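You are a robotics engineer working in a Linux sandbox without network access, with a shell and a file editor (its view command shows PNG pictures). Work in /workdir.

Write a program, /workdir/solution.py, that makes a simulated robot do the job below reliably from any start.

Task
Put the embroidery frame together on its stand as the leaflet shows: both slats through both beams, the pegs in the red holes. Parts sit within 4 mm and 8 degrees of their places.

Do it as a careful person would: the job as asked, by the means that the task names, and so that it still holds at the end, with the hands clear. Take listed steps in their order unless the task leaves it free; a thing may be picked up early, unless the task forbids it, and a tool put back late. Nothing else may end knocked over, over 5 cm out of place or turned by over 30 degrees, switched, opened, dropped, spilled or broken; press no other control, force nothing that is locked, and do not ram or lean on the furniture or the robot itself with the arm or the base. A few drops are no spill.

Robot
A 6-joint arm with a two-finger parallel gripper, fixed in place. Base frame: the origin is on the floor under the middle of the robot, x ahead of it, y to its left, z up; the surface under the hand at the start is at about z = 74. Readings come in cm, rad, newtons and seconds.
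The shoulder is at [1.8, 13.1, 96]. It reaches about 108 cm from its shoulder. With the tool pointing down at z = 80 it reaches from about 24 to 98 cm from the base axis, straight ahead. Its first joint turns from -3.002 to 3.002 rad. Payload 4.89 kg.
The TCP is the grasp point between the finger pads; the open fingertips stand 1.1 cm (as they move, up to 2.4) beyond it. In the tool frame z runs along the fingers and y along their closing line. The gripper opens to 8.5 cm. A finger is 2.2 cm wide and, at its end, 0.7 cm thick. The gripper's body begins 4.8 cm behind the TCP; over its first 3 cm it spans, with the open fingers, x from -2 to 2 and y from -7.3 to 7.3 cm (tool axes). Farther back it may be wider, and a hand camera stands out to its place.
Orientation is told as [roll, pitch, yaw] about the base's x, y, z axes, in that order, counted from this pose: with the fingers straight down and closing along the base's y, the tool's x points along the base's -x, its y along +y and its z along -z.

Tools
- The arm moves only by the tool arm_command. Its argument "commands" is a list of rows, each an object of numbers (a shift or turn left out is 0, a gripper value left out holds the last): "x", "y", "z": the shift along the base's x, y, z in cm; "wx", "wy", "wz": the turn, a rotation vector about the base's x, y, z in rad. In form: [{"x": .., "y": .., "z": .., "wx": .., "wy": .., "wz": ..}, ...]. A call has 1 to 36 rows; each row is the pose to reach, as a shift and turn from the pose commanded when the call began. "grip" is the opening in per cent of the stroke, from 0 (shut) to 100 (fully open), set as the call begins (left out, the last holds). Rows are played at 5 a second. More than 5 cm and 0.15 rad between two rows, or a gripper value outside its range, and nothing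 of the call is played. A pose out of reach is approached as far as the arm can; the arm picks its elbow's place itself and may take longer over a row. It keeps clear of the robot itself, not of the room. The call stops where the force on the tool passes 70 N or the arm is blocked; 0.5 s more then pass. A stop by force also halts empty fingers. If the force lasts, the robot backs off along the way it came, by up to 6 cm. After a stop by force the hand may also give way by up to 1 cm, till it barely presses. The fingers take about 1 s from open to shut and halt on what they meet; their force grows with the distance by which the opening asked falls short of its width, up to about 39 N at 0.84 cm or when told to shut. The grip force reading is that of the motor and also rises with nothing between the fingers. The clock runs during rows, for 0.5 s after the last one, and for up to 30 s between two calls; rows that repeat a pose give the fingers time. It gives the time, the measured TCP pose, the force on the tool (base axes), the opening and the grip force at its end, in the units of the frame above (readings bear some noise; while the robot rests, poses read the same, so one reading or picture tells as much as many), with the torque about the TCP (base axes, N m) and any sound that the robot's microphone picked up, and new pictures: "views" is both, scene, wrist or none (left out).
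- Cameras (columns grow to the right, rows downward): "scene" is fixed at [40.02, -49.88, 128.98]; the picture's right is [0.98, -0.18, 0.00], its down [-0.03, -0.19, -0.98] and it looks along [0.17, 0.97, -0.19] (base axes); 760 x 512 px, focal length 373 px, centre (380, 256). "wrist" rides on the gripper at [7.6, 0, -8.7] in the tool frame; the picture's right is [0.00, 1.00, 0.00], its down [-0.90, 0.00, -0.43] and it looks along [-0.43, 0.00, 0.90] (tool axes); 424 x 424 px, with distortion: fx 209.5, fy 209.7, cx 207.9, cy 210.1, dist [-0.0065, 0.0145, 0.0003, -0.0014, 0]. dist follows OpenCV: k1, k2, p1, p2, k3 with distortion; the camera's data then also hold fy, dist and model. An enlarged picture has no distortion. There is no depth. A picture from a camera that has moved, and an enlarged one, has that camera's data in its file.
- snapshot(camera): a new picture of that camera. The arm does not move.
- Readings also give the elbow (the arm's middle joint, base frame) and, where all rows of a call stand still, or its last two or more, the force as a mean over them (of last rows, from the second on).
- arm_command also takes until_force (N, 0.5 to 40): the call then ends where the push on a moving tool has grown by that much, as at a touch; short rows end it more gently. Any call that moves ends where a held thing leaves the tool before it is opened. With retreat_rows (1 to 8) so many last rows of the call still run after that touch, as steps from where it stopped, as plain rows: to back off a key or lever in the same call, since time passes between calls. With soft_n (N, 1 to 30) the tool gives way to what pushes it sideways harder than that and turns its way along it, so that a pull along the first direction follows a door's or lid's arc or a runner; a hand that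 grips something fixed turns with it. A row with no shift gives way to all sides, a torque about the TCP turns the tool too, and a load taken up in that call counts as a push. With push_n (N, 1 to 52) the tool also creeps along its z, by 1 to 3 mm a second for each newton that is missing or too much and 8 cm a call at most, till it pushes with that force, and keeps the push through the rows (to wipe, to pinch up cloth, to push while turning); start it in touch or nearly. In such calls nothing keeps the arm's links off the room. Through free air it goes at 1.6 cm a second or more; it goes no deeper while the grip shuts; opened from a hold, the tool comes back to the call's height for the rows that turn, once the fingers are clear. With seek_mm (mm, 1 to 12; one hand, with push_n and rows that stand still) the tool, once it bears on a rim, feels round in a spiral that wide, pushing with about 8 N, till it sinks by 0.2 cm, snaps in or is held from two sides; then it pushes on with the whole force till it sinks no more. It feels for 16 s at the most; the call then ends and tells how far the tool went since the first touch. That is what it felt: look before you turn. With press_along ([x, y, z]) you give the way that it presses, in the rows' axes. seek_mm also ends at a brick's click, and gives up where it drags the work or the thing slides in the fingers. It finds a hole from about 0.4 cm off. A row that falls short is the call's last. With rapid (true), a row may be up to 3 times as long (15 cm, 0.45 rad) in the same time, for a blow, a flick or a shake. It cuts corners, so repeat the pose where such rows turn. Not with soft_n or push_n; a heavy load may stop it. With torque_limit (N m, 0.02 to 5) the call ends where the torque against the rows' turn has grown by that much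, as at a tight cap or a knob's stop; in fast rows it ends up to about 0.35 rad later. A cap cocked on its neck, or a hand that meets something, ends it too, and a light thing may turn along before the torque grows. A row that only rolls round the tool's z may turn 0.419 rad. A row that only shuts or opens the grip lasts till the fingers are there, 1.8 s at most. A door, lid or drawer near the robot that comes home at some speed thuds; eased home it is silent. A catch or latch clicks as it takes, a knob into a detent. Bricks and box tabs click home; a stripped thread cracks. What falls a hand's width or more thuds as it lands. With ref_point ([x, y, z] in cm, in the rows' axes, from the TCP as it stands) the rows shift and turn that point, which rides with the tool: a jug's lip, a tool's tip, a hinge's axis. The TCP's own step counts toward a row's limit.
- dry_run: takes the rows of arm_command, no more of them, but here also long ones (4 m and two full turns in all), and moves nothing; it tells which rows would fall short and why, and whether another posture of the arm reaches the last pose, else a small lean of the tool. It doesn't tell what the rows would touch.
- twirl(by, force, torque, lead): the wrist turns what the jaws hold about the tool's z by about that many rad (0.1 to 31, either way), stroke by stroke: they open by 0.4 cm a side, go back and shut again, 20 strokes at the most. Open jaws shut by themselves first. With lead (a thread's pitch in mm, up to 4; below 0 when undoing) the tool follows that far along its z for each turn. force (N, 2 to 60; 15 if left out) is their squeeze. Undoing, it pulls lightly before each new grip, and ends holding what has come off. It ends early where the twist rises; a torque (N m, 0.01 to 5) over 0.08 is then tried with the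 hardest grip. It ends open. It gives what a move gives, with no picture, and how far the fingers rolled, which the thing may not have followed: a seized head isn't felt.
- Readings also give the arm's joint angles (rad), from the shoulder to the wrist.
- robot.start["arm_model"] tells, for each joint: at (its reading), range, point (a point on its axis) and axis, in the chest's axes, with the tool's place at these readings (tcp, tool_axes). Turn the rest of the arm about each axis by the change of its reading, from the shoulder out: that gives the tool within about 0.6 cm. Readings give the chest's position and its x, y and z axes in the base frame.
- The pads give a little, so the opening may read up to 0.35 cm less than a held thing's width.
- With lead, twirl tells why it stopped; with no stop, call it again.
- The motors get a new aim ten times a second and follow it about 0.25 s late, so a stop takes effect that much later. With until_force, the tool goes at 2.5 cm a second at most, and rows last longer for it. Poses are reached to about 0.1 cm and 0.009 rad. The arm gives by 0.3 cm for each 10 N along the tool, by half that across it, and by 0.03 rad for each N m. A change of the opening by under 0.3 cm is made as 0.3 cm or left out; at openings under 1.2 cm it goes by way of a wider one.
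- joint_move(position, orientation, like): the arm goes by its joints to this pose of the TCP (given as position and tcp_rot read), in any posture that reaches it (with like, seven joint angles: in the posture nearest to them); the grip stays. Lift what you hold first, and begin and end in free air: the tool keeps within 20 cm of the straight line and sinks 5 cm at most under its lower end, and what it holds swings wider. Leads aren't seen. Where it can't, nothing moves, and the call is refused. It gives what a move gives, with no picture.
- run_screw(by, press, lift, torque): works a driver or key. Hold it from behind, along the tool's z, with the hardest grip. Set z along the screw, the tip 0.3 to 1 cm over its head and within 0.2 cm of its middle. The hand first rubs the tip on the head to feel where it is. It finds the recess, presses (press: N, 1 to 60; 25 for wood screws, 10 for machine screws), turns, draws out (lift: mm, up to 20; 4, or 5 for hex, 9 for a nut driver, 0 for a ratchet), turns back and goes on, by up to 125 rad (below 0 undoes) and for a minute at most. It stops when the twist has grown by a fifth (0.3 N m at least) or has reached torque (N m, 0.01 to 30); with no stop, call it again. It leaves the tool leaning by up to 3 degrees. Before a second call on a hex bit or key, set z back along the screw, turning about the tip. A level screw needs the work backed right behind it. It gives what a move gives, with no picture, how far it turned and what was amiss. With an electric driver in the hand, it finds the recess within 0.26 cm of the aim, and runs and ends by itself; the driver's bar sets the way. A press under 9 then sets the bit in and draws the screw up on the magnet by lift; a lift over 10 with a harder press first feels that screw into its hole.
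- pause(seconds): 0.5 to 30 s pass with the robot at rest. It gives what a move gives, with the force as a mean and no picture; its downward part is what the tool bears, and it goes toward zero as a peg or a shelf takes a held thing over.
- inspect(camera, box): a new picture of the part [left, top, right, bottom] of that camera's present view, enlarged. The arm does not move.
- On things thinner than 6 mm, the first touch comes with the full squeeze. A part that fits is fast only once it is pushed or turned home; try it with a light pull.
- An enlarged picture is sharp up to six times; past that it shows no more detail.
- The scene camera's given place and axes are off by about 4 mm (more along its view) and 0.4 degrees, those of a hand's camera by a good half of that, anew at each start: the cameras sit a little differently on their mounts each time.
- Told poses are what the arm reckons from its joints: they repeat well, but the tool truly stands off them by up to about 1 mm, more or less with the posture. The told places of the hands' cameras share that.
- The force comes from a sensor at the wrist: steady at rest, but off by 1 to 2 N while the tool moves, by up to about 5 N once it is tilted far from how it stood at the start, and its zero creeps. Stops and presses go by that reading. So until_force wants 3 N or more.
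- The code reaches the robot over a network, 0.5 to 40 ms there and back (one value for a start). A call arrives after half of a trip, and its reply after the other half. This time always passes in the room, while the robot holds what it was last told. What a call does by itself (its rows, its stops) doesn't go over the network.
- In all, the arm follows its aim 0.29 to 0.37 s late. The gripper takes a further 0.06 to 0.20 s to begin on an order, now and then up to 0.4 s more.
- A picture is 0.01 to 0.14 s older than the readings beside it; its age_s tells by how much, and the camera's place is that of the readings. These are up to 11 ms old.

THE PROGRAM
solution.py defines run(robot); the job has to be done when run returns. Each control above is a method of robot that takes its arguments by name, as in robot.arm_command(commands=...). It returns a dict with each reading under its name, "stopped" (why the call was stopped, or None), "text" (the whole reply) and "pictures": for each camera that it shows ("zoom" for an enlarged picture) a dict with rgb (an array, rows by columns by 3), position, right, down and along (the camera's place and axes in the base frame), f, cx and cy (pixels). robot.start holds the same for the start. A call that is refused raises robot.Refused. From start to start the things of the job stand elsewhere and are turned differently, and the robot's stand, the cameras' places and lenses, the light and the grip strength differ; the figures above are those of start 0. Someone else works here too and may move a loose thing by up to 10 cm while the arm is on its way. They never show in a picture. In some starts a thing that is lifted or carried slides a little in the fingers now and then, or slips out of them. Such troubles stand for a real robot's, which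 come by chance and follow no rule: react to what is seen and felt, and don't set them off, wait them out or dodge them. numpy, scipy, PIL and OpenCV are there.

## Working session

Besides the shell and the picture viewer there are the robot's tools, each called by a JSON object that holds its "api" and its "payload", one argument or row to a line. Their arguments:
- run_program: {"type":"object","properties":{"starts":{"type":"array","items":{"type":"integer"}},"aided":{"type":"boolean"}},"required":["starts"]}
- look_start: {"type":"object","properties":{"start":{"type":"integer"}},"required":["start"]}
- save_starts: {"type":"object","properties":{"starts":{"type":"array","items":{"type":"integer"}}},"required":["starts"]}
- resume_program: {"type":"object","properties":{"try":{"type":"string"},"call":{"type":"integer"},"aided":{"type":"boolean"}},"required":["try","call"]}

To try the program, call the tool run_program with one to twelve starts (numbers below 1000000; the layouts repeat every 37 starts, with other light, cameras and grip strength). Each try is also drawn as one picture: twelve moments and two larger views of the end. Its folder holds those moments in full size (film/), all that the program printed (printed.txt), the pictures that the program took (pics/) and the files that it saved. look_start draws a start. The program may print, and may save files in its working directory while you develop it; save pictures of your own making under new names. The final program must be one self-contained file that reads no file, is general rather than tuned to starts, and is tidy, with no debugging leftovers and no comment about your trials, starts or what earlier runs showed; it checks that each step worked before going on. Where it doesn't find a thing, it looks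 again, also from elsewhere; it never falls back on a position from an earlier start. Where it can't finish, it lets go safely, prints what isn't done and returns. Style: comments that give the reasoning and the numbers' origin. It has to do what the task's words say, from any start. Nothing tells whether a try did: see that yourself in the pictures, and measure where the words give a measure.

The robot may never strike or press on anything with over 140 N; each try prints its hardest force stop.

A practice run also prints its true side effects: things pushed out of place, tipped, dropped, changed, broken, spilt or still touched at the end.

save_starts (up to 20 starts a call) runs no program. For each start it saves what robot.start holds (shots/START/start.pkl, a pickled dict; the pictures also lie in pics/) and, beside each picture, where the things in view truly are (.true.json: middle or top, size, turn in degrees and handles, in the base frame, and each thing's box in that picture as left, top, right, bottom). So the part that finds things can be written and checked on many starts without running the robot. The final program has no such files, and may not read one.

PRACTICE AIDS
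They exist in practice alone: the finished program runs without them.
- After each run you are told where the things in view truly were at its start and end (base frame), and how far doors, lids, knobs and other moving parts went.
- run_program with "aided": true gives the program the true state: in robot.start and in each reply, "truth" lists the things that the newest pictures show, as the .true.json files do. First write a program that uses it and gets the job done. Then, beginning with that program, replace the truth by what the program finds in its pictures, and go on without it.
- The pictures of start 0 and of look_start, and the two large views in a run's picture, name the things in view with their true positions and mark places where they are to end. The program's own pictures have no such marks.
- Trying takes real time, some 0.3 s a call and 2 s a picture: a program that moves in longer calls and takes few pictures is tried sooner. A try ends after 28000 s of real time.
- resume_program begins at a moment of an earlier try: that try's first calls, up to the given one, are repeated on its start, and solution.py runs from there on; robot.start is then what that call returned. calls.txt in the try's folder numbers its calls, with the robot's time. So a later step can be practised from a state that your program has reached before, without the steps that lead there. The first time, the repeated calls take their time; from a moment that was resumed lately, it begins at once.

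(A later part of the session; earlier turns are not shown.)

```bash
cd /workdir && cat src/30_vision.py
```

```text
# ----------------------------------------------------------------------------
# Seeing
# ----------------------------------------------------------------------------

def log_chroma(rgb):
    logs = np.log(cv2.GaussianBlur(rgb.astype(np.float32), (0, 0), 0.8) + 6)
    return logs[..., [0, 2]] - logs[..., [1]]


def classify(rgb, balance):
    """Each pixel's material, by its hue around grey, which shade hardly changes."""
    grey, table = balance
    chroma = log_chroma(rgb) - grey
    hue = np.degrees(np.arctan2(chroma[..., 1], chroma[..., 0]))
    strength = np.linalg.norm(chroma, axis=2)
    light = cv2.GaussianBlur(rgb[..., 1], (0, 0), 0.8) / table
    labels = np.full(hue.shape, OTHER, np.uint8)
    labels[(strength < 0.13) & (light > 1.25)] = WHITE
    labels[(hue < -112) & (strength > 0.09)] = GREEN
    labels[(hue > -92) & (hue < -54) & (strength > 0.17)] = WOOD
    labels[(hue >= -54) & (hue < -18) & (strength > 0.1)] = BROWN
    labels[(hue >= -54) & (hue < -40) & (strength > 0.17) & (light > 1.15)] = WOOD
    labels[(hue > -22) & (hue < 16) & (strength > 0.5)] = RED
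    labels[(hue > 105) & (hue < 165) & (strength > 0.22)] = BLUE
    return labels


class Lens:
    """A camera's true seat and white balance, shared by all its pictures."""

    def __init__(self, seat):
        self.seat = seat
        self.balance, self.evidence = (np.zeros(2), 100.0), 0

    def weigh(self, rgb):
        """Take grey and the brightness from the green table top, till enough of it was seen."""
        chroma = log_chroma(rgb)
        green = (chroma[..., 0] < -0.1) & (chroma[..., 1] < -0.02) & (rgb[..., 1] > 35)
        if green.mean() > self.evidence and self.evidence < 0.25:
            # In any light, grey lies this far from the table's green.
            self.balance = np.median(chroma[green], axis=0) + (0.23, 0.14), np.median(rgb[green][:, 1])
            self.evidence = green.mean()


class View:
    """A picture without distortion, and the pose of what carried the camera."""

    def __init__(self, picture, lens, carrier, gap, things):
        self.lens, self.carrier = lens, carrier
        self.things = things        # whatever may hide something in it
        self.rgb = np.asarray(picture["rgb"], np.float32)
        self.f, self.centre = picture["f"], np.array([picture["cx"], picture["cy"]])
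        self.size = np.array(self.rgb.shape[1::-1])
        self.labels = classify(self.rgb, lens.balance)
        for piece in hand_pieces(gap):
            uv = self.pixels(apply(inverse(lens.seat), piece))
            outline = cv2.convexHull(np.clip(uv, -2e4, 2e4).astype(np.int32))
            cv2.fillConvexPoly(self.labels, outline, HAND)
            cv2.polylines(self.labels, [outline], True, HAND, int(0.02 * self.f))

    @property
    def camera(self):
        return self.carrier @ self.lens.seat

    def pixels(self, local):
        return self.centre + self.f * local[..., :2] / np.maximum(local[..., 2:], 0.5)

    def project(self, points):
        return self.pixels(apply(inverse(self.camera), points))

    def rays(self, uv):
        uv = np.atleast_2d(uv)
        return np.c_[(uv - self.centre) / self.f, np.ones(len(uv))] @ self.camera[:3, :3].T

    def on_plane(self, uv, z):
        """Where the rays of these pixels meet the level z."""
        eye, rays = self.camera[:3, 3], self.rays(uv)
        return eye + rays * ((z - eye[2]) / np.minimum(rays[:, 2], -1e-3))[:, None]

    def label_at(self, uv):
        """What lies outside the picture counts as hidden by the hand."""
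        ij = np.rint(uv).astype(int)
        inside = ((ij >= 0) & (ij < self.size)).all(-1)
        ij = np.clip(ij, 0, self.size - 1)
        return np.where(inside, self.labels[ij[..., 1], ij[..., 0]], HAND)


def within(outline, uv, margin=0.0):
    """Which pixels lie inside a convex outline, or less than margin outside it."""
    sides = np.roll(outline, -1, axis=0) - outline
    normals = sides[:, ::-1] * (1, -1) / (np.linalg.norm(sides, axis=1)[:, None] + 1e-9)
    return (uv @ normals.T - (outline * normals).sum(1)).max(1) < margin


def outline_samples(view, thing):
    """Points on a thing's visible outlines: (own coordinates, pixel, normal, rounding, colour)."""
    to_camera = inverse(view.camera) @ thing.pose
    from_above = inverse(to_camera)[2, 3] > thing.shape.points[:, 2].max()
    outlines = []
    for patch in thing.shape.patches:
        points = patch.points[apply(to_camera, patch.points)[:, 2] > 1.0]
        if len(points) > 2 and (from_above or not patch.painted):
            uv = view.pixels(apply(to_camera, points))
            order = cv2.convexHull(uv.astype(np.float32), returnPoints=False)[:, 0]
            if len(order) > 2:
                outlines.append((patch, points[order], uv[order]))
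    samples = []
    for patch, points, uv in outlines:
        sides = np.roll(uv, -1, axis=0) - uv
        lengths = np.linalg.norm(sides, axis=1) + 1e-9
        ends = np.cumsum(lengths)
        along = np.arange(0.5, ends[-1], np.clip(ends[-1] / 60, 2.0, 6.0))
        side = np.searchsorted(ends, along)
        share = (1 - (ends[side] - along) / lengths[side])[:, None]
        # Even steps in the picture are even steps of 1 / depth.
        nearness = 1 / apply(to_camera, points)[:, 2:]
        a, b = (1 - share) * nearness[side], share * np.roll(nearness, -1, axis=0)[side]
        own = (a * points[side] + b * np.roll(points, -1, axis=0)[side]) / (a + b)
        normal = (sides[:, ::-1] * (1, -1) / lengths[:, None])[side]
        rounding = patch.rounding * view.f * (a + b)[:, 0]
        at = uv[side] + share * sides[side] + normal * rounding[:, None]
        keep = np.all([view.label_at(at + k * normal) != HAND for k in (-4, 4)], axis=0)
        for other, _, other_uv in outlines:
            if other is not patch and other.colour == patch.colour:
                keep &= ~within(other_uv, at + 2 * normal, other.rounding * view.f * nearness.mean())
        eye, beside = view.camera[:3, 3], view.rays(at + 3 * normal) / (a + b)
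        for other in view.things:
            if other is not thing:
                entry = other.entry(eye, eye + beside)
                blends = np.isfinite(entry) & (other.shape.colour == patch.colour)
                keep &= (entry > 0.99) & ~blends
        samples.append((own[keep], at[keep], normal[keep], rounding[keep],
                        np.full(keep.sum(), patch.colour)))
    return [np.concatenate(column) for column in zip(*samples)]


def find_edges(view, at, normal, colour, reach):
    """For each outline sample, how many pixels out its colour truly ends; NaN if nowhere near."""
    half = int(np.ceil(reach)) + 6
    steps = np.arange(-half, half + 1)
    labels = view.label_at(at[:, None] + steps[:, None] * normal[:, None])
    # At a glancing angle the brown varnish mirrors the table and turns the hue of wood.
    alike = (labels == colour[:, None]) | ((labels == WOOD) & (colour[:, None] == BROWN))
    own, foreign = np.cumsum(alike, axis=1), np.cumsum(~alike & (labels != HAND), axis=1)
    # Three pixels of the colour on the inner side, three of another on the outer.
    k = np.arange(4, len(steps) - 4)
    quality = own[:, k] - own[:, k - 3] + foreign[:, k + 3] - foreign[:, k]
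    best = np.argmax(quality - 1.5 * np.abs(steps[k]) / half, axis=1)
    found = quality[np.arange(len(at)), best] >= 5
    rough = steps[k][best] + 0.5
    # The steepest change from the inner to the outer colour places the edge within a pixel.
    fine = np.arange(-5, 5.01, 0.5)
    tangent = normal[:, ::-1] * (1, -1)
    line = at[:, None] + (rough[:, None] + fine)[..., None] * normal[:, None]
    profile = sum(cv2.remap(view.rgb, (line + s * tangent[:, None]).astype(np.float32), None,
                            cv2.INTER_LINEAR, borderMode=cv2.BORDER_REPLICATE) for s in (-1, 0, 1))
    change = profile[:, -6:-2].mean(1) - profile[:, 2:6].mean(1)
    slope = gaussian_filter1d(np.einsum("nsc,nc->ns", profile, change), 1.4, axis=1, order=1)
    peak = 5 + np.argmax(slope[:, 5:-5], axis=1)
    before, top, after = (slope[np.arange(len(at)), peak + s] for s in (-1, 0, 1))
    found &= (top >= before) & (top >= after)
    offset = rough + fine[peak] + 0.25 * (before - after) / np.minimum(before - 2 * top + after, -1e-9)
    return np.where(found & (np.abs(offset) < reach + 1), offset, np.nan)


class Edges:
    """The edges of one thing found in one view, and how they change with its pose."""

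    def __init__(self, view, thing, reach):
        self.view, self.thing = view, thing
        self.own, self.kinds, self.found = np.zeros((0, 3)), np.zeros(0, int), np.zeros(0, bool)
        self.scale = view.f / np.linalg.norm(thing.position - view.camera[:3, 3])  # pixels a cm
        samples = outline_samples(view, thing)
        if samples and len(samples[0]):
            own, at, normal, rounding, colour = samples
            self.scale = view.f / np.median(apply(inverse(view.camera) @ thing.pose, own)[:, 2])
            offset = find_edges(view, at, normal, colour, max(reach * self.scale, 1.5))
            self.found = ok = ~np.isnan(offset)
            self.own, self.normal = own[ok], normal[ok]
            self.seen = ((at * normal).sum(1) + offset - rounding)[ok]
            # Ends are short but tell as much as sides do, so they are kept apart.
            along = view.project(apply(thing.pose, own + 0.1 * EX)) - view.project(apply(thing.pose, own))
            is_end = np.abs((along * normal).sum(1)) > 0.6 * np.linalg.norm(along, axis=1)
            self.kinds = 2 * colour + is_end

    def matches(self):
        """For each outline sample, whether the picture has an edge right there."""
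        close = self.found.copy()
        if close.any():
            close[self.found] = np.abs(self.misfit()[0]) < max(0.06 * self.scale, 1.2)
        return close

    def misfit(self):
        """Pixels off, and their change with a nudge of the thing and of the camera."""
        to_camera = inverse(self.view.camera) @ self.thing.pose
        local = apply(to_camera, self.own)
        off = (self.view.pixels(local) * self.normal).sum(1) - self.seen
        pull = np.c_[self.normal, -(self.normal * local[:, :2]).sum(1) / local[:, 2]]
        pull *= self.view.f / local[:, 2:]
        own_pull = pull @ to_camera[:3, :3]
        return off, np.c_[own_pull, np.cross(self.own, own_pull)], -np.c_[pull, np.cross(local, pull)]


def fit(things, views, slack, reaches=(0.6, 0.3, 0.15, 0.1), lens=None):
    """Move things till their outlines match the views; gives the share of outline that does.

    slack tells how far each of a thing's six freedoms is expected to be off, and the
    reaches how far (cm) an edge is looked for in each round. With a lens, that
    camera's seat is adjusted as well.
    """
    starts = [thing.pose for thing in things] + ([CAMERA] if lens else [])
    # The hand's camera is said to be off by some 2.5 mm and 0.25 degrees.
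    stiffness = 1 / np.r_[np.tile(slack, len(things)), [0.25] * 3 + [0.004] * 3 if lens else []] ** 2
    for reach in reaches:
        edges = [(k, Edges(view, thing, reach)) for k, thing in enumerate(things) for view in views]
        for _ in range(4):
            now = [thing.pose for thing in things] + ([lens.seat] if lens else [])
            moved = [inverse(a) @ b for a, b in zip(starts, now)]
            normal = np.diag(stiffness)
            right = -stiffness * np.concatenate([np.r_[m[:3, 3], rotvec(m)] for m in moved])
            for k, found in edges:
                if len(found.own):
                    off, by_thing, by_camera = found.misfit()
                    rows = np.zeros((len(off), len(stiffness)))
                    rows[:, 6 * k:6 * k + 6] = by_thing
                    if lens:
                        rows[:, -6:] = by_camera
                    # Neighbouring samples err alike, so each counts as good to a pixel only.
                    weights = 1 / (1 + (off / max(0.25 * reach * found.scale, 0.5)) ** 2)
                    normal += rows.T @ (rows * weights[:, None])
                    right -= rows.T @ (weights * off)
            step = np.linalg.solve(normal, right).reshape(-1, 6)
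            for thing, change in zip(things, step):
                thing.pose = nudged(thing.pose, change)
            if lens:
                lens.seat = nudged(lens.seat, step[-1])
    kinds = np.concatenate([found.kinds for _, found in edges])
    matches = np.concatenate([found.matches() for _, found in edges])
    groups = [matches[kinds == kind] for kind in set(kinds)]
    weights = [min(len(group), 8) for group in groups]
    return sum(w * group.mean() for w, group in zip(weights, groups)) / max(sum(weights), 12)
```

```bash
cd /workdir && cat src/35_finding.py src/40_arm.py
```

```text
# ----------------------------------------------------------------------------
# Finding things
# ----------------------------------------------------------------------------

# How far a pose may be off (shifts, then turns, in the thing's own axes).
RESTING = (1.0, 1.0, 1e-3, 1e-4, 1e-4, 0.2)     # it lies level on something known
STANDING = (1e-3, 1.0, 1.0, 1e-4, 1e-4, 1e-4)   # a peg on one of its ends
ANYHOW = (1.0, 1.0, 1.0, 0.05, 0.1, 0.2)
ROUGHLY = (1.5, 0.8, 0.4, 0.2, 0.1)             # reaches for a first guess
SURE = 0.7                                      # share of the outline that has to match

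# The table is mapped in cells of 1 cm, all round what the arm reaches.
MAP_HALF = 140
MAP_CELLS = np.stack(np.meshgrid(*[np.arange(-MAP_HALF, MAP_HALF + 1.0)] * 2, indexing="ij"), axis=2)


def from_above(views, z):
    """The map of what shows at the level z, each cell from the nearest view that has it."""
    points = np.dstack([MAP_CELLS, np.full(MAP_CELLS.shape[:2], z)])
    labels, nearest = np.full(points.shape[:2], HAND), np.full(points.shape[:2], np.inf)
    for view in views:
        seen, away = view.label_at(view.project(points)), np.linalg.norm(points - view.camera[:3, 3], axis=2)
        better = (seen != HAND) & (away < nearest)
        labels[better], nearest[better] = seen[better], away[better]
    return labels


def best_rectangle(evidence, inner, outer):
    """The pose at which a rectangle is fullest of evidence and its rim emptiest; and the score.

    Evidence runs from -1 to 1, and so does the score.
    """
    best = (-np.inf, None)
    offsets = MAP_CELLS[MAP_HALF - 28:MAP_HALF + 29, MAP_HALF - 28:MAP_HALF + 29]
    symmetric = inner[1][0] == -inner[1][1]
    for yaw in np.radians(np.arange(0, 180 if symmetric else 360, 4)):
        own = offsets @ rot(yaw * UP)[:2, :2]
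        inside, around = (np.all((own > np.array(box)[:, 0]) & (own < np.array(box)[:, 1]), axis=2)
                          for box in (inner, outer))
        rim = around & ~inside
        score = cv2.filter2D(evidence.astype(np.float32), -1, (inside / inside.sum() - rim / rim.sum()) / 2)
        cell = np.unravel_index(score.argmax(), score.shape)
        if score[cell] > best[0]:
            best = (score[cell], flat_pose((*MAP_CELLS[cell], TABLE_Z), yaw))
    return best


def find_fixtures(views):
    """The leaflet, stand, slat rest and peg block, as far as the views show them."""
    found = []
    for shape, colour, level in ((LEAFLET, WHITE, 0), (STAND, BROWN, 2), (REST, BROWN, 1), (BLOCK, BROWN, 2)):
        labels = from_above(views, TABLE_Z + level)
        evidence = (labels == colour) * 1.0 - (labels == GREEN)
        if shape is LEAFLET:    # only its lower edge is at the table's level
            inner, outer = ((-20.6, 20.6), (0, 3)), ((-33, 33), (-2, 3))
        else:
            inner = shape.bounds.T[:2]
            outer = inner + (-2, 2)
            evidence += 0.5 * (labels == WOOD) * (shape is not BLOCK)     # parts may lie on it
        for thing in found:
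            cells = np.dstack([MAP_CELLS, np.full(labels.shape, TABLE_Z + level)]).reshape(-1, 3)
            for view in views:
                evidence[np.isfinite(thing.entry(view.camera[:3, 3], cells)).reshape(labels.shape)
                         & (evidence > 0)] = 0
        score, place = best_rectangle(evidence, inner, outer)
        if score > 0.5:
            found.append(Thing(shape, place))
            fit(found[-1:], views, RESTING, ROUGHLY)
    return found


def blobs(view, mask):
    count, index, stats, _ = cv2.connectedComponentsWithStats(mask.astype(np.uint8))
    return [np.argwhere(index == k)[:, ::-1] for k in range(1, count) if stats[k, cv2.CC_STAT_AREA] >= 8]


def footprint(view, blob, z):
    """Middle, bearing, length and width of a blob, if it lies at the level z."""
    middle, sides, angle = cv2.minAreaRect(view.on_plane(blob, z)[:, :2].astype(np.float32))
    return np.array([*middle, z]), np.radians(angle + 90 * (sides[1] > sides[0])), max(sides), min(sides)


def level_by_size(view, z, seen_size, true_size):
    """What seems too large at the level z is nearer to the camera."""
    return view.camera[2, 3] - (view.camera[2, 3] - z) * true_size / max(seen_size, 0.1)


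def beam_guesses(view, _):
    """A beam is known by its blue strip, 12 by 2 cm."""
    for blob in blobs(view, view.labels == BLUE):
        _, _, length, width = footprint(view, blob, TABLE_Z + 3.1)
        if 9 < length < 17 and length > 3 * width:
            guesses = []
            for floor, slack in ((0, RESTING), (CRADLE_FLOOR, RESTING), (2, ANYHOW)):
                middle, yaw, _, _ = footprint(view, blob, TABLE_Z + floor + 2 * BEAM_HALF[2])
                guesses.append((flat_pose(middle - BEAM_HALF[2] * UP, yaw), slack))
            yield BEAM, guesses


def red_blobs(view):
    """Red rings, which have wood all round, and the other red blobs."""
    rings, others = [], []
    for blob in blobs(view, view.labels == RED):
        middle, _, length, _ = footprint(view, blob, TABLE_Z + 2.7)
        around = view.label_at(view.project(middle + circle(1.15, 16) * length / 1.9))
        is_ring = 1.3 < length < 3.0 and np.isin(around, (WOOD, HAND)).mean() > 0.45
        (rings if is_ring else others).append(blob)
    return rings, others


def slat_guesses(view, _):
    """A slat is known by two red rings with wood between them."""
    for pair in itertools.combinations(red_blobs(view)[0], 2):
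        centres = [blob.mean(0) for blob in pair]
        a, b = view.on_plane(centres, TABLE_Z + 2.7)
        between = view.label_at(np.linspace(*centres, 30)[3:-3])
        if 11 < np.linalg.norm(a - b) < 15 and (between == WOOD).mean() > 0.6:
            guesses = []
            for floor, slack in ((REST.bounds[1, 2], RESTING), (0, RESTING), (2, ANYHOW), (5, ANYHOW)):
                a, b = view.on_plane(centres, TABLE_Z + floor + 2 * SLAT_HALF[2])
                guesses.append((flat_pose((a + b) / 2 - SLAT_HALF[2] * UP, bearing(b - a)), slack))
            yield SLAT, guesses


def upright(position, pin=-UP):
    return pose(position, np.c_[pin, EY, np.cross(pin, EY)])


def peg_guesses(view, supports):
    """Any other red blob of about its size may be a peg, lying either way or standing."""
    eye = view.camera[:3, 3]
    for blob in red_blobs(view)[1]:
        ground = view.on_plane(blob.mean(0), TABLE_Z)[0]
        floors = {TABLE_Z} | {TABLE_Z + top for thing in supports for top in thing.shape.boxes[:, 2, 1]
                              if top < 4 and thing.gap_to(np.linspace(ground, eye, 60)).min() < 1.5}
        guesses = []
        for floor in floors:
            middle, yaw, length, _ = footprint(view, blob, floor + PEG_RADIUS)
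            if 1.2 < length < 7:
                # The shoulder is 0.7 cm from the middle of the whole peg, whose thin pin may not show.
                guesses += [(flat_pose(middle + np.clip(3.0 - length / 2, 0.7, 1.5) * heading(way), way), RESTING)
                            for way in (yaw, yaw + np.pi)]
                middle = footprint(view, blob, floor + PEG_HEAD / 2)[0]
                guesses += [(upright(middle + way * PEG_HEAD / 2 * UP, way * UP), STANDING) for way in (-1, 1)]
        yield PEG, guesses


def best_of(view, shape, guesses):
    """The guess that fits best, as a thing with its share of matching outline and its slack."""
    best = None
    for place, slack in guesses:
        thing = Thing(shape, place)
        thing.slack = slack
        # A free pose fits a little better than a resting one even where the thing does rest.
        thing.share = fit([thing], [view], slack, ROUGHLY[shape is PEG:]) - 0.08 * (slack is ANYHOW)
        if best is None or thing.share > best.share:
            best = thing
        if best.share > 0.9 and shape is not PEG:
            break
    return best


def find_parts(view, fixtures):
    """The beams, slats and pegs that a view shows."""
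    found = []
    for guesser in (beam_guesses, slat_guesses, peg_guesses):
        for shape, guesses in guesser(view, fixtures):
            view.things = fixtures + found
            thing = best_of(view, shape, guesses)
            if thing and thing.share > 0.45:
                found.append(thing)
    return found


# ----------------------------------------------------------------------------
# The arm
# ----------------------------------------------------------------------------

# Sizes and joint ranges are those that robot.start["arm_model"] tells.
SHOULDER = np.array([6.0, 0.0, 96.0])   # on the first joint's axis
ARM_LENGTH = 42.5 + 39.2
ARM_FOLDED = 14.0
SIDE_OFFSET = 13.4
WRIST_LINK = 10.0
HAND_LENGTH = 24.2
ROLL_RANGE = 2.98                       # of the last joint's 3.054
DOWN = np.diag([-1.0, 1.0, -1.0])       # the tool's axes at roll = pitch = yaw = 0

MAX_ROWS = 36
ROW_TURN = 0.12                         # a row may turn by 0.15 rad and shift by 5 cm
# Paces in cm a row. A stop comes a good row late, and the arm takes 7 N for each
# mm of that, so where a touch is expected it creeps.
BRISK, GUARDED, CREEP = 4.0, 0.5, 0.12
TOUCH = 4.0                             # N; clear of the sensor's 1 to 2 N of drift


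class Trouble(Exception):
    """A step did not go as expected. The job looks again and goes on from what it sees."""


class Posture:
    """How the arm stands for a pose of the tool."""

    def __init__(self, tool):
        fingers = tool[:3, 2]
        wrist = tool[:3, 3] - HAND_LENGTH * fingers
        radius = max(np.hypot(*(wrist - SHOULDER)[:2]), SIDE_OFFSET)
        side = heading(bearing(wrist - SHOULDER) - np.arcsin(SIDE_OFFSET / radius) + np.pi / 2)
        link = unit(np.cross(fingers, side))
        knee = wrist - WRIST_LINK * link
        forearm = knee - SIDE_OFFSET * side
        stretch = np.linalg.norm(forearm - SHOULDER)
        self.roll = np.arctan2(np.cross(tool[:3, 0], link) @ fingers, -link @ tool[:3, 0])
        self.spare = min(ARM_LENGTH - stretch, stretch - 2 * ARM_FOLDED, 50 * (ROLL_RANGE - abs(self.roll)))
        joints = [wrist, (wrist + knee) / 2, knee, (knee + forearm) / 2, forearm]
        self.balls = np.c_[joints, np.full(len(joints), 6.0)]


def round_base(tool):
    """A pose as radius, bearing, height, lean (two numbers) and spin about the fingers.

    Even steps of these swing the arm round its base, and never past the last joint's stop.
    """
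    out = tool[:3, 3] - SHOULDER
    rotation = rot(-bearing(out) * UP) @ tool[:3, :3]
    lean = turn_between(-UP, rotation[:, 2])
    roll = Posture(tool).roll
    spin = wrapped(bearing((lean.T @ rotation @ DOWN)[:, 0]) + roll) - roll
    return np.r_[np.hypot(*out[:2]), bearing(out), tool[2, 3], rotvec(lean)[:2], spin]


def from_base(radius, angle, height, lean_x, lean_y, spin):
    position = SHOULDER + radius * heading(angle) + (height - SHOULDER[2]) * UP
    return pose(position, rot(angle * UP) @ rot((lean_x, lean_y, 0)) @ rot(spin * UP) @ DOWN)


def swing(a, b):
    """Poses a row apart, between two given by round_base."""
    change = np.abs(b - a)
    length = np.linalg.norm([change[0], change[1] * max(a[0], b[0]), change[2]])
    turn = np.hypot(*change[3:5]) + change[1] + change[5]
    count = int(np.ceil(max(length / BRISK, turn / ROW_TURN)))
    return [from_base(*(a + (b - a) * (k + 1) / count)) for k in range(count)]


def straight(a, b, pace):
    turn = rotvec(b[:3, :3] @ a[:3, :3].T)
    count = max(1, int(np.ceil(max(distance(a, b) / pace, np.linalg.norm(turn) / (ROW_TURN * pace / BRISK)))))
    return [pose(a[:3, 3] + s * (b[:3, 3] - a[:3, 3]), rot(s * turn) @ a[:3, :3])
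            for s in np.arange(1, count + 1) / count]


class Arm:
    """Moves the tool, keeps track of what it holds, and takes pictures."""

    def __init__(self, robot):
        self.robot, self.lens = robot, Lens(CAMERA)
        self.held = self.in_hand = None
        self.note(robot.start)
        self.aim = self.pose        # the pose last commanded, which rows count from

    def note(self, reply):
        rotation = Rotation.from_euler("xyz", reply["tcp_rot"]).as_matrix() @ DOWN
        self.pose, self.gap = pose(reply["position"], rotation), reply["finger_gap"]
        if self.held:
            self.held.pose = self.pose @ self.in_hand

    def follow(self, poses, **options):
        """Go through these poses; False if a touch or anything else ended it early."""
        poses = poses + poses[-1:]      # the tool lags by a row or two
        for first in range(0, len(poses), MAX_ROWS):
            batch, gap = poses[first:first + MAX_ROWS], self.gap
            moves = [np.r_[p[:3, 3] - self.aim[:3, 3], rotvec(p[:3, :3] @ self.aim[:3, :3].T)] for p in batch]
            rows = [dict(zip(("x", "y", "z", "wx", "wy", "wz"), move.tolist())) for move in moves]
            reply = self.robot.arm_command(commands=rows, **options)
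            self.note(reply)
            self.aim = batch[-1]
            cut_short = reply["stopped"] or distance(self.pose, self.aim) > 0.6
            if cut_short:
                kept_turn = angle_between(self.pose, self.aim) < 0.012
                self.aim = pose(self.pose[:3, 3], (self.aim if kept_turn else self.pose)[:3, :3])
            if self.held and self.gap < gap - 0.5:
                name, self.held = self.held.shape.name, None
                raise Trouble(f"the {name} slipped out of the fingers")
            if cut_short:
                return False
        return True

    def move(self, goal):
        """A straight move that is known to be free."""
        if not self.follow(straight(self.aim, goal, BRISK / 2)):
            raise Trouble("the arm was stopped on its way")

    def feel(self, goal, pace=GUARDED, force=TOUCH):
        """A straight move that ends at a touch; True if nothing was met."""
        return self.follow(straight(self.aim, goal, pace), until_force=force)

    def set_gap(self, gap):
        self.follow([self.aim], grip=float(np.clip(100 * gap / 8.5, 0, 100)))

    def picture(self, things, target=None, radius=None):
        """The hand camera's view without distortion: all of it, or a ball enlarged."""
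        size = 424      # pixels; the focal length is about half of that
        centre, half = np.full(2, size / 2), size / 2
        if target is not None:
            x, y, depth = apply(inverse(self.pose @ self.lens.seat), target)
            half = np.clip(size / 2 * radius / depth, size / 12 + 1, size / 2)
            centre = np.clip(centre + size / 2 * np.array([x, y]) / depth, half, size - half)
        box = np.r_[centre - half, centre + half].round().astype(int).tolist()
        picture = self.robot.inspect(camera="wrist", box=box)["pictures"]["zoom"]
        self.lens.weigh(picture["rgb"])
        return View(picture, self.lens, self.pose, self.gap, things)
```

```bash
cd /workdir && cat my/dbg.py my/dev.py my/v.py my/t3.py my/e6.py my/lay.py
```

```text
# ---- development only ----
import pickle as _pk, time as _tm
_LOG = []
def desc(T): return '%s y%.2f t%s' % (np.round(T[:3, 3], 2), np.degrees(bearing(T[:3, 0])), np.round(np.degrees(np.arcsin(np.clip(T[2, :2],-1,1))), 2))
def d6(T): return '%s %s' % (np.round(T[:3, 3], 2), np.round(np.degrees(rotvec(T)), 2))
np.set_printoptions(suppress=True)
import sys as _sys
def _where(k=2):
    f = _sys._getframe(k); n = []
    while f and len(n) < 4:
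        if f.f_code.co_name not in ('follow', '_follow', '<listcomp>', '<genexpr>'): n.append(f.f_code.co_name)
        f = f.f_back
    return '<'.join(n[:3])
class _Robot:
    def __init__(s, r): s.r = r; s.start = r.start; s.Refused = r.Refused; s.n = 0; s.last = r.start
    def __getattr__(s, name):
        def call(**kw):
            s.n += 1; rep = getattr(s.r, name)(**kw)
            if name == 'inspect':
                s.pic = (s.n, rep['pictures']['zoom'], rep.get('truth'))
            elif 'position' in rep:
                s.last = rep
                extra = [l for l in rep['text'].split('\n') if ':' in l and l.split(':')[0] not in ('clock','position','tcp_rot','contact_force','torque','finger_gap','finger_force','joint angles','elbow','joints allow a turn about the tool\'s z of','chest position','chest axes') or ':' not in l]
                print(' #%d t%.0f %s r%d %s gap %.2f F%s %s' % (s.n, rep['clock'], _where(), len(kw.get('commands', [])), rep['position'], rep['finger_gap'], rep['contact_force'], ' '.join(extra).replace('the force on the tool changed by as much as was asked; the commanded pose now lies on the row\'s line, as far along as the tool got','TOUCH')[:200]))
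            return rep
        return call
_picture = Arm.picture
def _pic(self, things, target=None, radius=None):
    v = _picture(self, things, target, radius); n, p, truth = self.robot.pic
    v.rec = dict(n=n, where=_where(), picture={k: p[k] for k in ('rgb', 'f', 'cx', 'cy')}, truth=truth, carrier=self.pose, gap=self.gap, seat=self.lens.seat, balance=self.lens.balance,
                 things=[(t.shape.name, t.pose.copy()) for t in things], fits=[])
    _LOG.append(v.rec); print(' #%d picture %s' % (n, v.rec['where'])); return v
Arm.picture = _pic
_fit = fit
def fit(things, views, slack, *a, **k):
    before = [t.pose for t in things]; q = _fit(things, views, slack, *a, **k)
    for t, b in zip(things, before):
        views[-1].rec['fits'].append((t.shape.name, b, t.pose.copy(), q, _where()))
        if _where().split('<')[0] not in ('best_of','weed'): print('    fit %s %s q%.2f %s moved %s' % (_where().split('<')[0], t.shape.name, q, desc(t.pose), d6(inverse(b) @ t.pose)))
    return q
_run = run
def run(robot):
    try: _run(_Robot(robot))
    finally: _pk.dump(_LOG, open('log.pkl', 'wb'))
import sys,glob,pickle; sys.path.insert(0,'/workdir/my')
from lg import show
def lib(upto='99'):
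    return ''.join(open(f).read() for f in sorted(glob.glob('/workdir/src/[0-9]*.py')) if f.split('/')[-1][:2]<=upto)
exec(compile(lib(),'lib','exec'))
np.set_printoptions(suppress=True,linewidth=200)
SH={s.name:s for s in (BEAM,SLAT,PEG,STAND,BLOCK,REST,LEAFLET)}
def folder(run): return sorted(glob.glob(f'/workdir/runs/{run}' if '_' in run else f'/workdir/runs/{run}*'))[0]
def load(run): return pickle.load(open(folder(run)+'/log.pkl','rb'))
def things_of(r): return [Thing(SH[n],p) for n,p in r['things'] if n in SH]
def mkview(r,lens=None,things=None):
    if lens is None: lens=Lens(r['seat']); lens.balance=r['balance']
    v=View(r['picture'],lens,r['carrier'],r['gap'],things_of(r) if things is None else things); v.rec=r; return v
PAL=np.array([[90,90,90],[0,140,0],[240,200,100],[110,60,20],[255,0,0],[0,0,255],[255,255,255],[0,0,0]],np.uint8)
def draw(v,things,reach=0.1,lab=False):
    im=PAL[v.labels].copy() if lab else np.clip(v.rgb*1.3,0,255).astype(np.uint8)
    if not lab: im[v.labels==HAND]=im[v.labels==HAND]//2+np.array([30,0,40],np.uint8)
    for t in things:
        s=outline_samples(v,t)
        if not s or not len(s[0]): continue
        own,at,n,r,c=s; sc=v.f/np.linalg.norm(t.position-v.camera[:3,3]); off=find_edges(v,at,n,c,max(1.5,reach*sc))
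        for a,o in zip(at,off): cv2.circle(im,(int(a[0]*16),int(a[1]*16)),12,(255,0,255) if np.isnan(o) else (0,255,255) if abs(o)<max(1.2,.06*sc) else (255,255,0),-1,cv2.LINE_AA,4)
    return im
def desc(T): return '%s y%.2f t%s' % (np.round(T[:3, 3], 2), np.degrees(bearing(T[:3, 0])), np.round(np.degrees(np.arcsin(np.clip(T[2, :2],-1,1))), 2))
def d6(T): return '%s %s' % (np.round(T[:3, 3], 2), np.round(np.degrees(rotvec(T)), 2))
# v.py RUN cols [lab] calls...   show logged pictures with the fitted things
from dev import *
L=load(sys.argv[1]); args=sys.argv[3:]; lab='lab' in args; raw='raw' in args; args=[a for a in args if a not in('lab','raw')]
def want(r):
    for a in args:
        if a[0].isdigit():
            lo,hi=(a.split('-')*2)[:2] if '-' not in a else a.split('-')
            if int(lo)<=r['n']<=int(hi): return True
        elif a in r['where']: return True
    return not args
ims=[];names=[]
for r in L:
    if not want(r): continue
    th=things_of(r); fitted=[]
    for n,b,p,q,w in r['fits']:
        if w.startswith('best_of') or n not in SH: continue
        t=next((t for t in th if t.shape.name==n and np.allclose(t.pose,b,atol=1e-6)),None) or next((t for t in th if t.shape.name==n and distance(t.pose,p)<1.5),None)
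        if t is None: t=Thing(SH[n],p); th.append(t)
        t.pose=p
        if t not in fitted: fitted.append(t)
    v=mkview(r,things=th); ims.append(np.clip(v.rgb*1.3,0,255).astype(np.uint8) if raw else draw(v,fitted)); names.append('%d %s'%(r['n'],r['where']))
    if lab: ims.append(draw(v,[],lab=True)); names.append('')
show(ims,names,int(sys.argv[2]))
from dev import *
import time
for run in sys.argv[1:]:
    L=load(run)[1:]; lens=Lens(CAMERA); lens.balance=L[-1]['balance']
    V=[mkview(r,lens,[]) for r in L]
    t=time.time(); fx=find_fixtures(V); print(run,time.time()-t)
    for f in fx: print('  ',f.shape.name,desc(f.pose))
    ims=[]
    for v in V:
        t=time.time(); ps=find_parts(v,fx); print(' view',v.rec['n'],round(time.time()-t,2))
        for p in ps: print('  ',p.shape.name,desc(p.pose),round(p.share,2),p.slack[:3])
        ims.append(draw(v,fx+ps))
show(ims,'abcdef',4)
def run(robot):
    arm = Arm(robot); arm.picture([])
    b0 = round_base(arm.pose)[1]
    def at(b):
        goal = np.array([61, b, 115, 0, -0.17, 0]); a = round_base(arm.aim)
        arm.follow(swing(a, goal)); v = arm.picture([]); print(Posture(arm.pose).roll, arm.robot.last['joint angles'][6]); return v
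    v0 = at(b0)
    for sgn in (1, -1):
        v, b = v0, b0
        for k in range(5):
            pts = np.array([SHOULDER + r * heading(b + sgn * a) - 22 * UP for r in range(50, 100, 4) for a in np.linspace(0.4, 0.65, 5)])
            share = (v.label_at(v.project(pts)) == GREEN).mean(); print(sgn, np.degrees(b), share)
            if share < 0.1: break
            b += sgn * 0.44; v = at(b)
import pickle,numpy as np,json,cv2
L={}
for s in range(37):
    d=pickle.load(open(f'shots/{s}/start.pkl','rb'))
    th=json.load(open(f'shots/{s}/pics/000_scene.true.json'))['things']
    for t in json.load(open(f'shots/{s}/pics/000_wrist.true.json'))['things']:
        if not any(t['centre']==u['centre'] for u in th): th.append(t)
    L[s]=(d,th)
if __name__=='__main__':
    ims=[]
    for s,(d,th) in L.items():
        m=d['arm_model']; P=np.array(m['point']); A=np.array(m['axis']); n=A[1]; u=np.cross(n,[0,0,1])
        r=lambda t:np.hypot(t['centre'][0]-6,t['centre'][1])
        f=lambda nm:' '.join('%3.0f'%r(t) for t in th if t['name']==nm)
        pl=lambda p:np.array([(p-P[0])@u,p[2]])
        print(s,P[0],'%.2f %.2f'%(np.linalg.norm(pl(P[3])-pl(P[1])),np.linalg.norm(pl(P[4])-pl(P[3]))),d['position'],np.round(d['tcp_rot'],2),np.round(d['joint angles'],1),'| st',f('frame stand'),'b',f('frame beam'),'s',f('frame slat'),'p',f('frame peg'),set(t['foot_top_z'][0] for t in th),set(t['tilt'] for t in th))
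        im=np.full((260,420,3),255,np.uint8); c,sn=np.cos(np.pi/4),np.sin(np.pi/4)
        def px(p): 
            a=c*p[0]-sn*p[1]; b=sn*p[0]+c*p[1]
            return (int(210+a*3),int(260-(b-35)*3))
        cv2.circle(im,px([6,0]),int(92.5*3),(200,200,200))
        for t in th:
            y=np.radians(t['yaw']); ex=np.array([np.cos(y),np.sin(y)]); ey=np.array([-ex[1],ex[0]]); sx,sy=t['size'][:2]
            if t['name']=='frame peg': sx=4.6
            q=[px(np.array(t['centre'][:2])+a*sx/2*ex+b*sy/2*ey) for a,b in((1,1),(1,-1),(-1,-1),(-1,1))]
            col={'frame peg':(0,0,255),'frame beam':(255,0,0),'frame slat':(0,150,200)}.get(t['name'],(0,50,90))
            cv2.polylines(im,[np.array(q)],True,col)
        cv2.putText(im,str(s),(5,20),0,0.7,(0,0,0)); cv2.rectangle(im,(0,0),(419,259),(0,0,0)); ims.append(im)
    ims+=[ims[0]*0]*3
    cv2.imwrite('my/l1.png',np.vstack([np.hstack(ims[i:i+4]) for i in range(0,20,4)]))
    cv2.imwrite('my/l2.png',np.vstack([np.hstack(ims[i:i+4]) for i in range(20,40,4)]))
```

```bash
cd /workdir && cat my/x0.py my/e4.py my/e5.py my/lg.py; ls shots | head -50; ls runs/011_start0 runs/011_start0/*/ | head -60
```

```text
import pickle
DOWN = np.diag([-1.0, 1.0, -1.0])
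def joints(tool):
    z = tool[:3, 2]; W = tool[:3, 3] - 24.2 * z - (6, 0, 96); r = np.hypot(*W[:2])
    q1 = bearing(W) - np.arcsin(13.4 / r); u = heading(q1); n = np.cross(UP, u)
    f = unit(z - (z @ n) * n); e = np.cross(f, n); P = W - 10 * e
    return np.arctan2(np.cross(-e, tool[:3, 0]) @ z, -e @ tool[:3, 0]), 81.7 - np.hypot(P @ u, P[2])
def toolR(yaw, pitch=0): return rot(yaw * UP) @ rot(pitch * EY) @ DOWN
def desc(T): return '%s yaw %.2f tilt %s'%(np.round(T[:3,3],3),np.degrees(bearing(T[:3,0])),np.round(np.degrees(T[2,:2]),2))
def d6(T): return '%s %s'%(np.round(T[:3,3],3),np.round(np.degrees(rotvec(T)),2))
class X:
    def __init__(s, robot, seat):
        s.rb = robot; s.note(robot.start); s.aim = s.pose; s.lens = Lens(nudged(CAMERA, seat)); s.log = []
    def note(s, r):
        s.r = r; s.pose = pose(r['position'], Rotation.from_euler('xyz', r['tcp_rot']).as_matrix() @ DOWN); s.gap = r['finger_gap']
    def go(s, T, step=4.0, hold=1, tag='', **kw):
        if joints(T)[1] < 0.2: print('UNREACHABLE', desc(T)); raise SystemExit
        q0, q1 = joints(s.aim)[0], joints(T)[0]
        if abs(q1 - q0) > 2.5:
            s.go(pose((s.aim[:3, 3] + T[:3, 3]) / 2, s.aim[:3, :3] @ rot((q1 - q0) / 2 * UP)), hold=0)
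        d = T[:3, 3] - s.aim[:3, 3]; w = rotvec(T[:3, :3] @ s.aim[:3, :3].T)
        n = min(36, max(1, int(np.ceil(max(np.linalg.norm(d) / step, np.linalg.norm(w) / 0.13)))))
        rows = [dict(zip(('x', 'y', 'z', 'wx', 'wy', 'wz'), map(float, np.r_[d, w] * (i + 1) / n))) for i in range(n)]
        rows += [rows[-1]] * min(hold, 36 - n)
        s.note(s.rb.arm_command(commands=rows, **kw)); r = s.r
        print('go', tag, np.round(s.pose[:3, 3], 2), 'err', np.round(s.pose[:3, 3] - T[:3, 3], 2), np.round(rotvec(s.pose[:3, :3] @ T[:3, :3].T), 4), (r['stopped'] or '')[:40], 'F', r['contact_force'], 'T', r['torque'], r['finger_gap'], r['finger_force'])
        if r['stopped'] or 'out of reach' in r['text']: s.aim = s.pose
        else: s.aim = T
        return r
    def by(s, d, **kw): return s.go(shifted(s.aim, d), **kw)
    def grip(s, gap, hold=1): return s.go(s.aim, grip=100 * gap / 8.5, hold=hold, tag='grip')
    def eye(s, target, d, spin, dist):
        R = turn_between(-UP, unit(d)) @ toolR(spin, 0.4445)
        s.go(pose(np.array(target) - unit(d) * dist - R @ CAMERA[:3, 3], R))
    def look(s, target=None, half=None, name=''):
        if target is None: box = [0, 0, 424, 424]
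        else:
            l = apply(inverse(s.pose @ s.lens.seat), target); h = np.clip(209.5 * half / l[2], 36, 212)
            u, v = np.clip(np.array([208, 210]) + 209.5 * l[:2] / l[2], h, 424 - h); box = [int(u - h), int(v - h), int(u + h), int(v + h)]
        r = s.rb.inspect(camera='wrist', box=box); r['arm'] = {k: v for k, v in s.r.items() if k not in ('pictures', 'truth')}
        s.log.append((name, r)); p = r['pictures']['zoom']
        if s.lens.balance is None: s.lens.balance = white_balance(p['rgb'])
        pickle.dump(s.log, open('log.pkl', 'wb'))
        return View(p, s.lens, s.pose, s.gap)
    def scene(s, target, z, name=''):
        if not hasattr(s, 'sc'): s.sc = s.rb.start['pictures']['scene'] if 'scene' in s.rb.start.get('pictures', {}) else s.rb.snapshot(camera='scene')['pictures']['scene']
        c = s.sc; v = np.array(target) - c['position']; u = c['cx'] + c['f'] * (v @ c['right']) / (v @ c['along']); w = c['cy'] + c['f'] * (v @ c['down']) / (v @ c['along'])
        a, b = 380 / z, 256 / z; u = np.clip(u, a, 760 - a); w = np.clip(w, b, 512 - b)
        r = s.rb.inspect(camera='scene', box=[int(u - a), int(w - b), int(u + a), int(w + b)]); r['arm'] = {k: v for k, v in s.r.items() if k not in ('pictures', 'truth')}; s.log.append((name, r))
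        pickle.dump(s.log, open('log.pkl', 'wb'))
REST_SLACK = [1, 1, .2, .005, .005, .1]

def about(T, p, w): return pose(p) @ pose((0,0,0), rot(w)) @ pose(-np.array(p)) @ T
HS=[.3, .3, .3, .03, .03, .03]
def run(robot):
    a = X(robot, [-0.02, 0.27, -0.2, 0.0002, -0.0013, 0.0016]); D = np.radians
    st = Thing(STAND, flat_pose([51.11, 35.03, 74], D(44.56)))
    a.eye(st.position, -UP, D(45), 38); v1 = a.look(st.position, 19, 'stand'); print(fit([st], [v1], REST_SLACK), desc(st.pose))
    beams = []
    for (c, y), side in zip([([40,52.8,75.6], 45), ([40,66.2,75.6], 46)], (-1, 1)):
        b = Thing(BEAM, flat_pose(c, D(y)))
        G = pose([b.position[0], b.position[1], 75.3 + fingertip(3)], toolR(bearing(b.axis)))
        a.go(shifted(G, [0, 0, 10]), grip=70); v = a.look(name='pre'); print(fit([b], [v], REST_SLACK), desc(b.pose))
        G = pose([b.position[0], b.position[1], 75.3 + fingertip(3)], toolR(bearing(b.axis)))
        a.go(G, until_force=6, grip=55); a.grip(0)
        H = inverse(a.pose) @ b.pose; print('H', d6(H))
        a.by([0, 0, 12])
        goal = st.pose @ pose([0, side * CRADLE_Y, CRADLE_FLOOR + 1.55]); T = goal @ inverse(H)
        a.go(shifted(T, [0, 0, 8])); b.pose = a.pose @ H; v = a.look(name='over'); print(fit([b], [v], HS), desc(b.pose)); H = inverse(a.pose) @ b.pose; print('H', d6(H))
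        ex, ey = st.pose[:3, 0], st.pose[:3, 1]
        T = about(shifted(goal @ inverse(H), 0.6 * UP - 0.35 * ex), apply(goal, [13, 0, -0.95]), D(3) * ey)
        a.go(shifted(T, 1.2 * UP)); a.go(T, until_force=4, step=0.3); print('   ', d6(inverse(goal) @ a.pose @ H))
        a.by(0.8 * ex, until_force=3.5, step=0.1, tag='wall'); print('   ', d6(inverse(goal) @ a.pose @ H), apply(inverse(goal) @ a.pose @ H, [13, 0, -1.55]))
        T = about(a.pose, apply(a.pose @ H, [13, 0, -1.55]), -D(3) * ey)
        a.go(T, until_force=5, step=0.1, tag='level'); print('   ', d6(inverse(goal) @ a.pose @ H))
        a.by([0, 0, -1.5], until_force=5, step=0.15, tag='down'); print('   ', d6(inverse(goal) @ a.pose @ H))
        a.grip(4.5); a.by([0, 0, 10]); b.pose = goal; beams.append(b)
    vs = []
    a.go(a.aim, grip=100)
    a.eye(st.position + 5 * UP, -UP, bearing(ex), 38); vs.append(a.look(st.position + 4 * UP, 18, 'top'))
    a.eye(st.position + 5 * UP, -UP + 0.9 * ey, bearing(ey), 38); vs.append(a.look(st.position + 4 * UP, 18, 'both'))
    for sx in (-1, 1): a.look(apply(beams[0].pose, [sx * 9.5, -1.5, 0]), 4, 'slot')
    for b in beams: print(fit([b], vs, HS), d6(inverse(st.pose) @ b.pose))
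    for (c, y), sx in zip([([69.6, 9.7, 76.3], 124), ([76.3, 14.1, 76.3], 124)], (-1, 1)):
        s = Thing(SLAT, flat_pose(c, D(y)))
        a.eye(s.position, -UP, D(124), 33); v = a.look(s.position, 17, 'slat'); print(fit([s], [v], REST_SLACK), desc(s.pose))
        G = pose(s.position - 12.4 * s.axis + UP * (fingertip(2.6) - 0.9), toolR(bearing(s.axis) + np.pi))
        a.go(shifted(G, [0, 0, 6]), grip=55); a.go(G, until_force=5); a.grip(0)
        H = inverse(a.pose) @ s.pose; print('H', d6(H)); v = a.look(name='sgrip'); print(fit([s], [v], HS), d6(inverse(a.pose) @ s.pose))
        a.by([0, 0, 8]); s.pose = a.pose @ H; v = a.look(name='slift'); print(fit([s], [v], HS), d6(inverse(a.pose) @ s.pose))
        p0, p1 = (apply(b.pose, [sx * SLOT_X, 0, 0]) for b in beams); d = unit(p1 - p0)
        goal = pose((p0 + p1) / 2, turn_between(ey, d) @ st.pose[:3, :3] @ rot(np.pi / 2 * UP))
        a.go(shifted(goal @ inverse(H), -25.7 * d + 5 * UP)); a.go(shifted(goal @ inverse(H), -25.7 * d))
        s.pose = a.pose @ H; v = a.look(name='spre'); print(fit([s], [v], HS), d6(inverse(a.pose) @ s.pose)); H = inverse(a.pose) @ s.pose
        a.go(shifted(goal @ inverse(H), -25.5 * d))
        a.scene(p0, 6, 'sc')
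        for x in (-24, -22, -16, -8.7, -7, -5, -2, 0):
            a.go(shifted(goal @ inverse(H), x * d), until_force=4, step=0.5); print('   ', x, d6(inverse(goal) @ a.pose @ H), np.round(apply(inverse(goal) @ a.pose @ H, [15, 0, 0]), 2))
            if x == -8.7 or a.r['stopped']: a.scene(p1, 6, 'sc')
            if a.r['stopped']: break
        a.grip(3.4); a.by([0, 0, 10]); a.go(a.aim, grip=100); s.pose = goal
        a.eye(goal[:3, 3], -UP, bearing(ey), 34); v = a.look(goal[:3, 3], 17, 'sdone'); print(fit([s], [v], HS), d6(inverse(st.pose) @ s.pose))
def findpeg(v, near):
    n, lab, stt, cen = cv2.connectedComponentsWithStats((v.labels == RED).astype(np.uint8))
    k = min([k for k in range(1, n) if stt[k, 4] > 30], key=lambda k: np.linalg.norm(v.on_plane(cen[k], 74.66)[0] - near))
    P = v.on_plane(np.argwhere(lab == k)[:, ::-1], 74.66); c = P.mean(0); d = np.linalg.svd(P - c, full_matrices=False)[2][0]
    t = (P - c) @ d
    if t.max() < -t.min(): d = -d
    p = Thing(PEG, flat_pose(c + 1.2 * d, bearing(d))); print('peg', fit([p], [v], [1, 1, .001, .001, .001, .3]), desc(p.pose)); return p
def run(robot):
    a = X(robot, [-0.02, 0.27, -0.2, 0.0002, -0.0013, 0.0016]); D = np.radians
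    st = Thing(STAND, flat_pose([51.113, 35.026, 74], D(44.67))); ex, ey = st.pose[:3, 0], st.pose[:3, 1]
    sl = [Thing(SLAT, st.pose @ flat_pose([x, 0.1, 5.5], np.pi / 2)) for x in (-8.1, 8.1)]
    bm = [Thing(BEAM, st.pose @ flat_pose([0.15, y, 5.55], 0)) for y in (-8.4, 8.5)]
    vs = []
    for d, sp in ((-UP, bearing(ex)), (-UP + 0.6 * ex, bearing(ex)), (-UP - 0.5 * ey, bearing(-ey))):
        a.eye(st.position + 5 * UP, d, sp, 36); vs.append(a.look(st.position + 4 * UP, 18, 'top'))
    for t in sl + bm: print(fit([t], vs, HS), d6(inverse(st.pose) @ t.pose))
    for c, (k, sy) in zip([(14.3, 56.0), (23.9, 76.4)], [(0, -1), (0, 1)]):
        c = np.r_[c, 74.7]
        a.by([0, 0, 100 - a.aim[2, 3]], grip=100); a.eye(c, -UP + 0.6 * heading(bearing(c)), bearing(c), 27); p = findpeg(a.look(c, 5, 'peg'), c)
        lean = D(50); pin = heading(bearing(p.axis)); z = np.sin(lean) * pin - np.cos(lean) * UP; x = np.cos(lean) * pin + np.sin(lean) * UP
        R = np.c_[x, np.cross(z, x), z]
        corner = np.r_[p.position[:2], 74.12] - 1.9 * pin
        G = pose(corner - fingertip(1.4) * z + 1.1 * x, R)
        print('reach', joints(G))
        if joints(G)[1] < 1 : continue
        a.go(shifted(G, 14 * UP), grip=35); a.go(shifted(G, 2 * UP)); v = a.look(p.position, 4, 'pre'); print(fit([p], [v], [.3, .3, .001, .001, .001, .1]), desc(p.pose))
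        a.go(G, until_force=4, step=0.4); v = a.look(p.position, 4, 'down'); print(fit([p], [v], [.3, .3, .001, .001, .001, .1]), d6(inverse(a.pose) @ p.pose))
        a.grip(0); v = a.look(p.position, 4, 'gripped'); print(fit([p], [v], [.2, .2, .001, .001, .001, .1]), d6(inverse(a.pose) @ p.pose)); H = inverse(a.pose) @ p.pose
        a.by([0, 0, 16]); p.pose = a.pose @ H; v = a.look(p.position, 4, 'lifted'); print(fit([p], [v], [.2, .2, .001, .001, .001, .1]), d6(inverse(a.pose) @ p.pose)); H = inverse(a.pose) @ p.pose
        hole = apply(sl[k].pose, [sy * RING_X, 0, 0.4]); f = rot(D(0 if sy < 0 else 25) * UP) @ (sy * ey)
        # peg x is down, its z (formerly up) is -f
        goal = pose(hole, np.c_[-UP, np.cross(-f, -UP), -f]); T = goal @ inverse(H); print('reach', joints(T))
        a.go(shifted(T, 10 * UP)); a.go(shifted(T, 2.2 * UP)); p.pose = a.pose @ H; v = a.look(p.position - 0.7 * UP, 3, 'hover'); print(fit([p], [v], [.2, .2, .001, .001, .001, .1]), d6(inverse(a.pose) @ p.pose))
        a.scene(hole, 6, 'sc')
        a.by([0, 0, -1.0], until_force=3.5, step=0.15); print('  ', d6(inverse(goal) @ a.pose @ H)); a.look(hole + 0.5 * UP, 2, 'touch')
        a.by([0, 0, -1.6], until_force=4, step=0.15); print('  ', d6(inverse(goal) @ a.pose @ H)); a.look(hole + 0.5 * UP, 2, 'in')
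        if a.r['stopped']: a.by([0, 0, -1.6], until_force=12, step=0.15); print('  ', d6(inverse(goal) @ a.pose @ H)); a.look(hole + 0.5 * UP, 2, 'in')
        a.grip(2.4); a.look(hole + 1.5 * UP, 3, 'open'); a.by(-4 * a.aim[:3, 2]); a.by([0, 0, 8]); a.scene(hole, 6, 'sc')
import pickle,glob,cv2,numpy as np,sys
def load(run): return pickle.load(open(glob.glob(f'/workdir/runs/{run}*')[0]+'/log.pkl','rb'))
def pic(r): return list(r['pictures'].values())[0]
def show(ims,names,cols=3,out='/workdir/my/s.png',gain=1,crop=True):
    ims=[i[44:468,168:592] if i.shape[:2]==(512,760) and crop else i for i in ims]
    H=max(i.shape[0] for i in ims);W=max(i.shape[1] for i in ims); rows=(len(ims)+cols-1)//cols
    m=np.zeros((rows*H,cols*W,3),np.uint8)
    for k,(i,f) in enumerate(zip(ims,names)):
        i=np.clip(i*float(gain),0,255).astype(np.uint8); cv2.putText(i,str(f),(3,14),0,0.5,(255,255,0),1)
        m[k//cols*H:k//cols*H+i.shape[0],k%cols*W:k%cols*W+i.shape[1]]=i
    if m.shape[1]>1700: m=cv2.resize(m,None,fx=1700/m.shape[1],fy=1700/m.shape[1],interpolation=cv2.INTER_AREA)
    cv2.imwrite(out,m[...,::-1])
if __name__=='__main__':
    L=load(sys.argv[1]); names=sys.argv[3:]
    sel=[(n,r) for n,r in L if any(n.startswith(x) for x in names)]
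    show([pic(r)['rgb'] for n,r in sel],[n for n,r in sel],int(sys.argv[2]))
0
1
10
11
12
13
14
15
16
17
18
19
2
20
21
22
23
24
25
26
27
28
29
3
30
31
32
33
34
35
36
4
5
6
7
8
9
runs/011_start0:
calls.txt
film
film.png
log.pkl
pics
printed.txt
solution.py

runs/011_start0/film/:
00_0s.png
01_0s.png
02_7s.png
03_7s.png
04_7s.png
05_7s.png
06_12s.png
07_12s.png
08_12s.png
09_12s.png
10_12s.png
11_12s.png

runs/011_start0/pics/:
000_scene.json
000_scene.png
000_wrist.json
000_wrist.png
001_zoom.json
001_zoom.png
003_zoom.json
003_zoom.png
005_zoom.json
005_zoom.png
008_zoom.json
008_zoom.png
011_zoom.json
011_zoom.png
```

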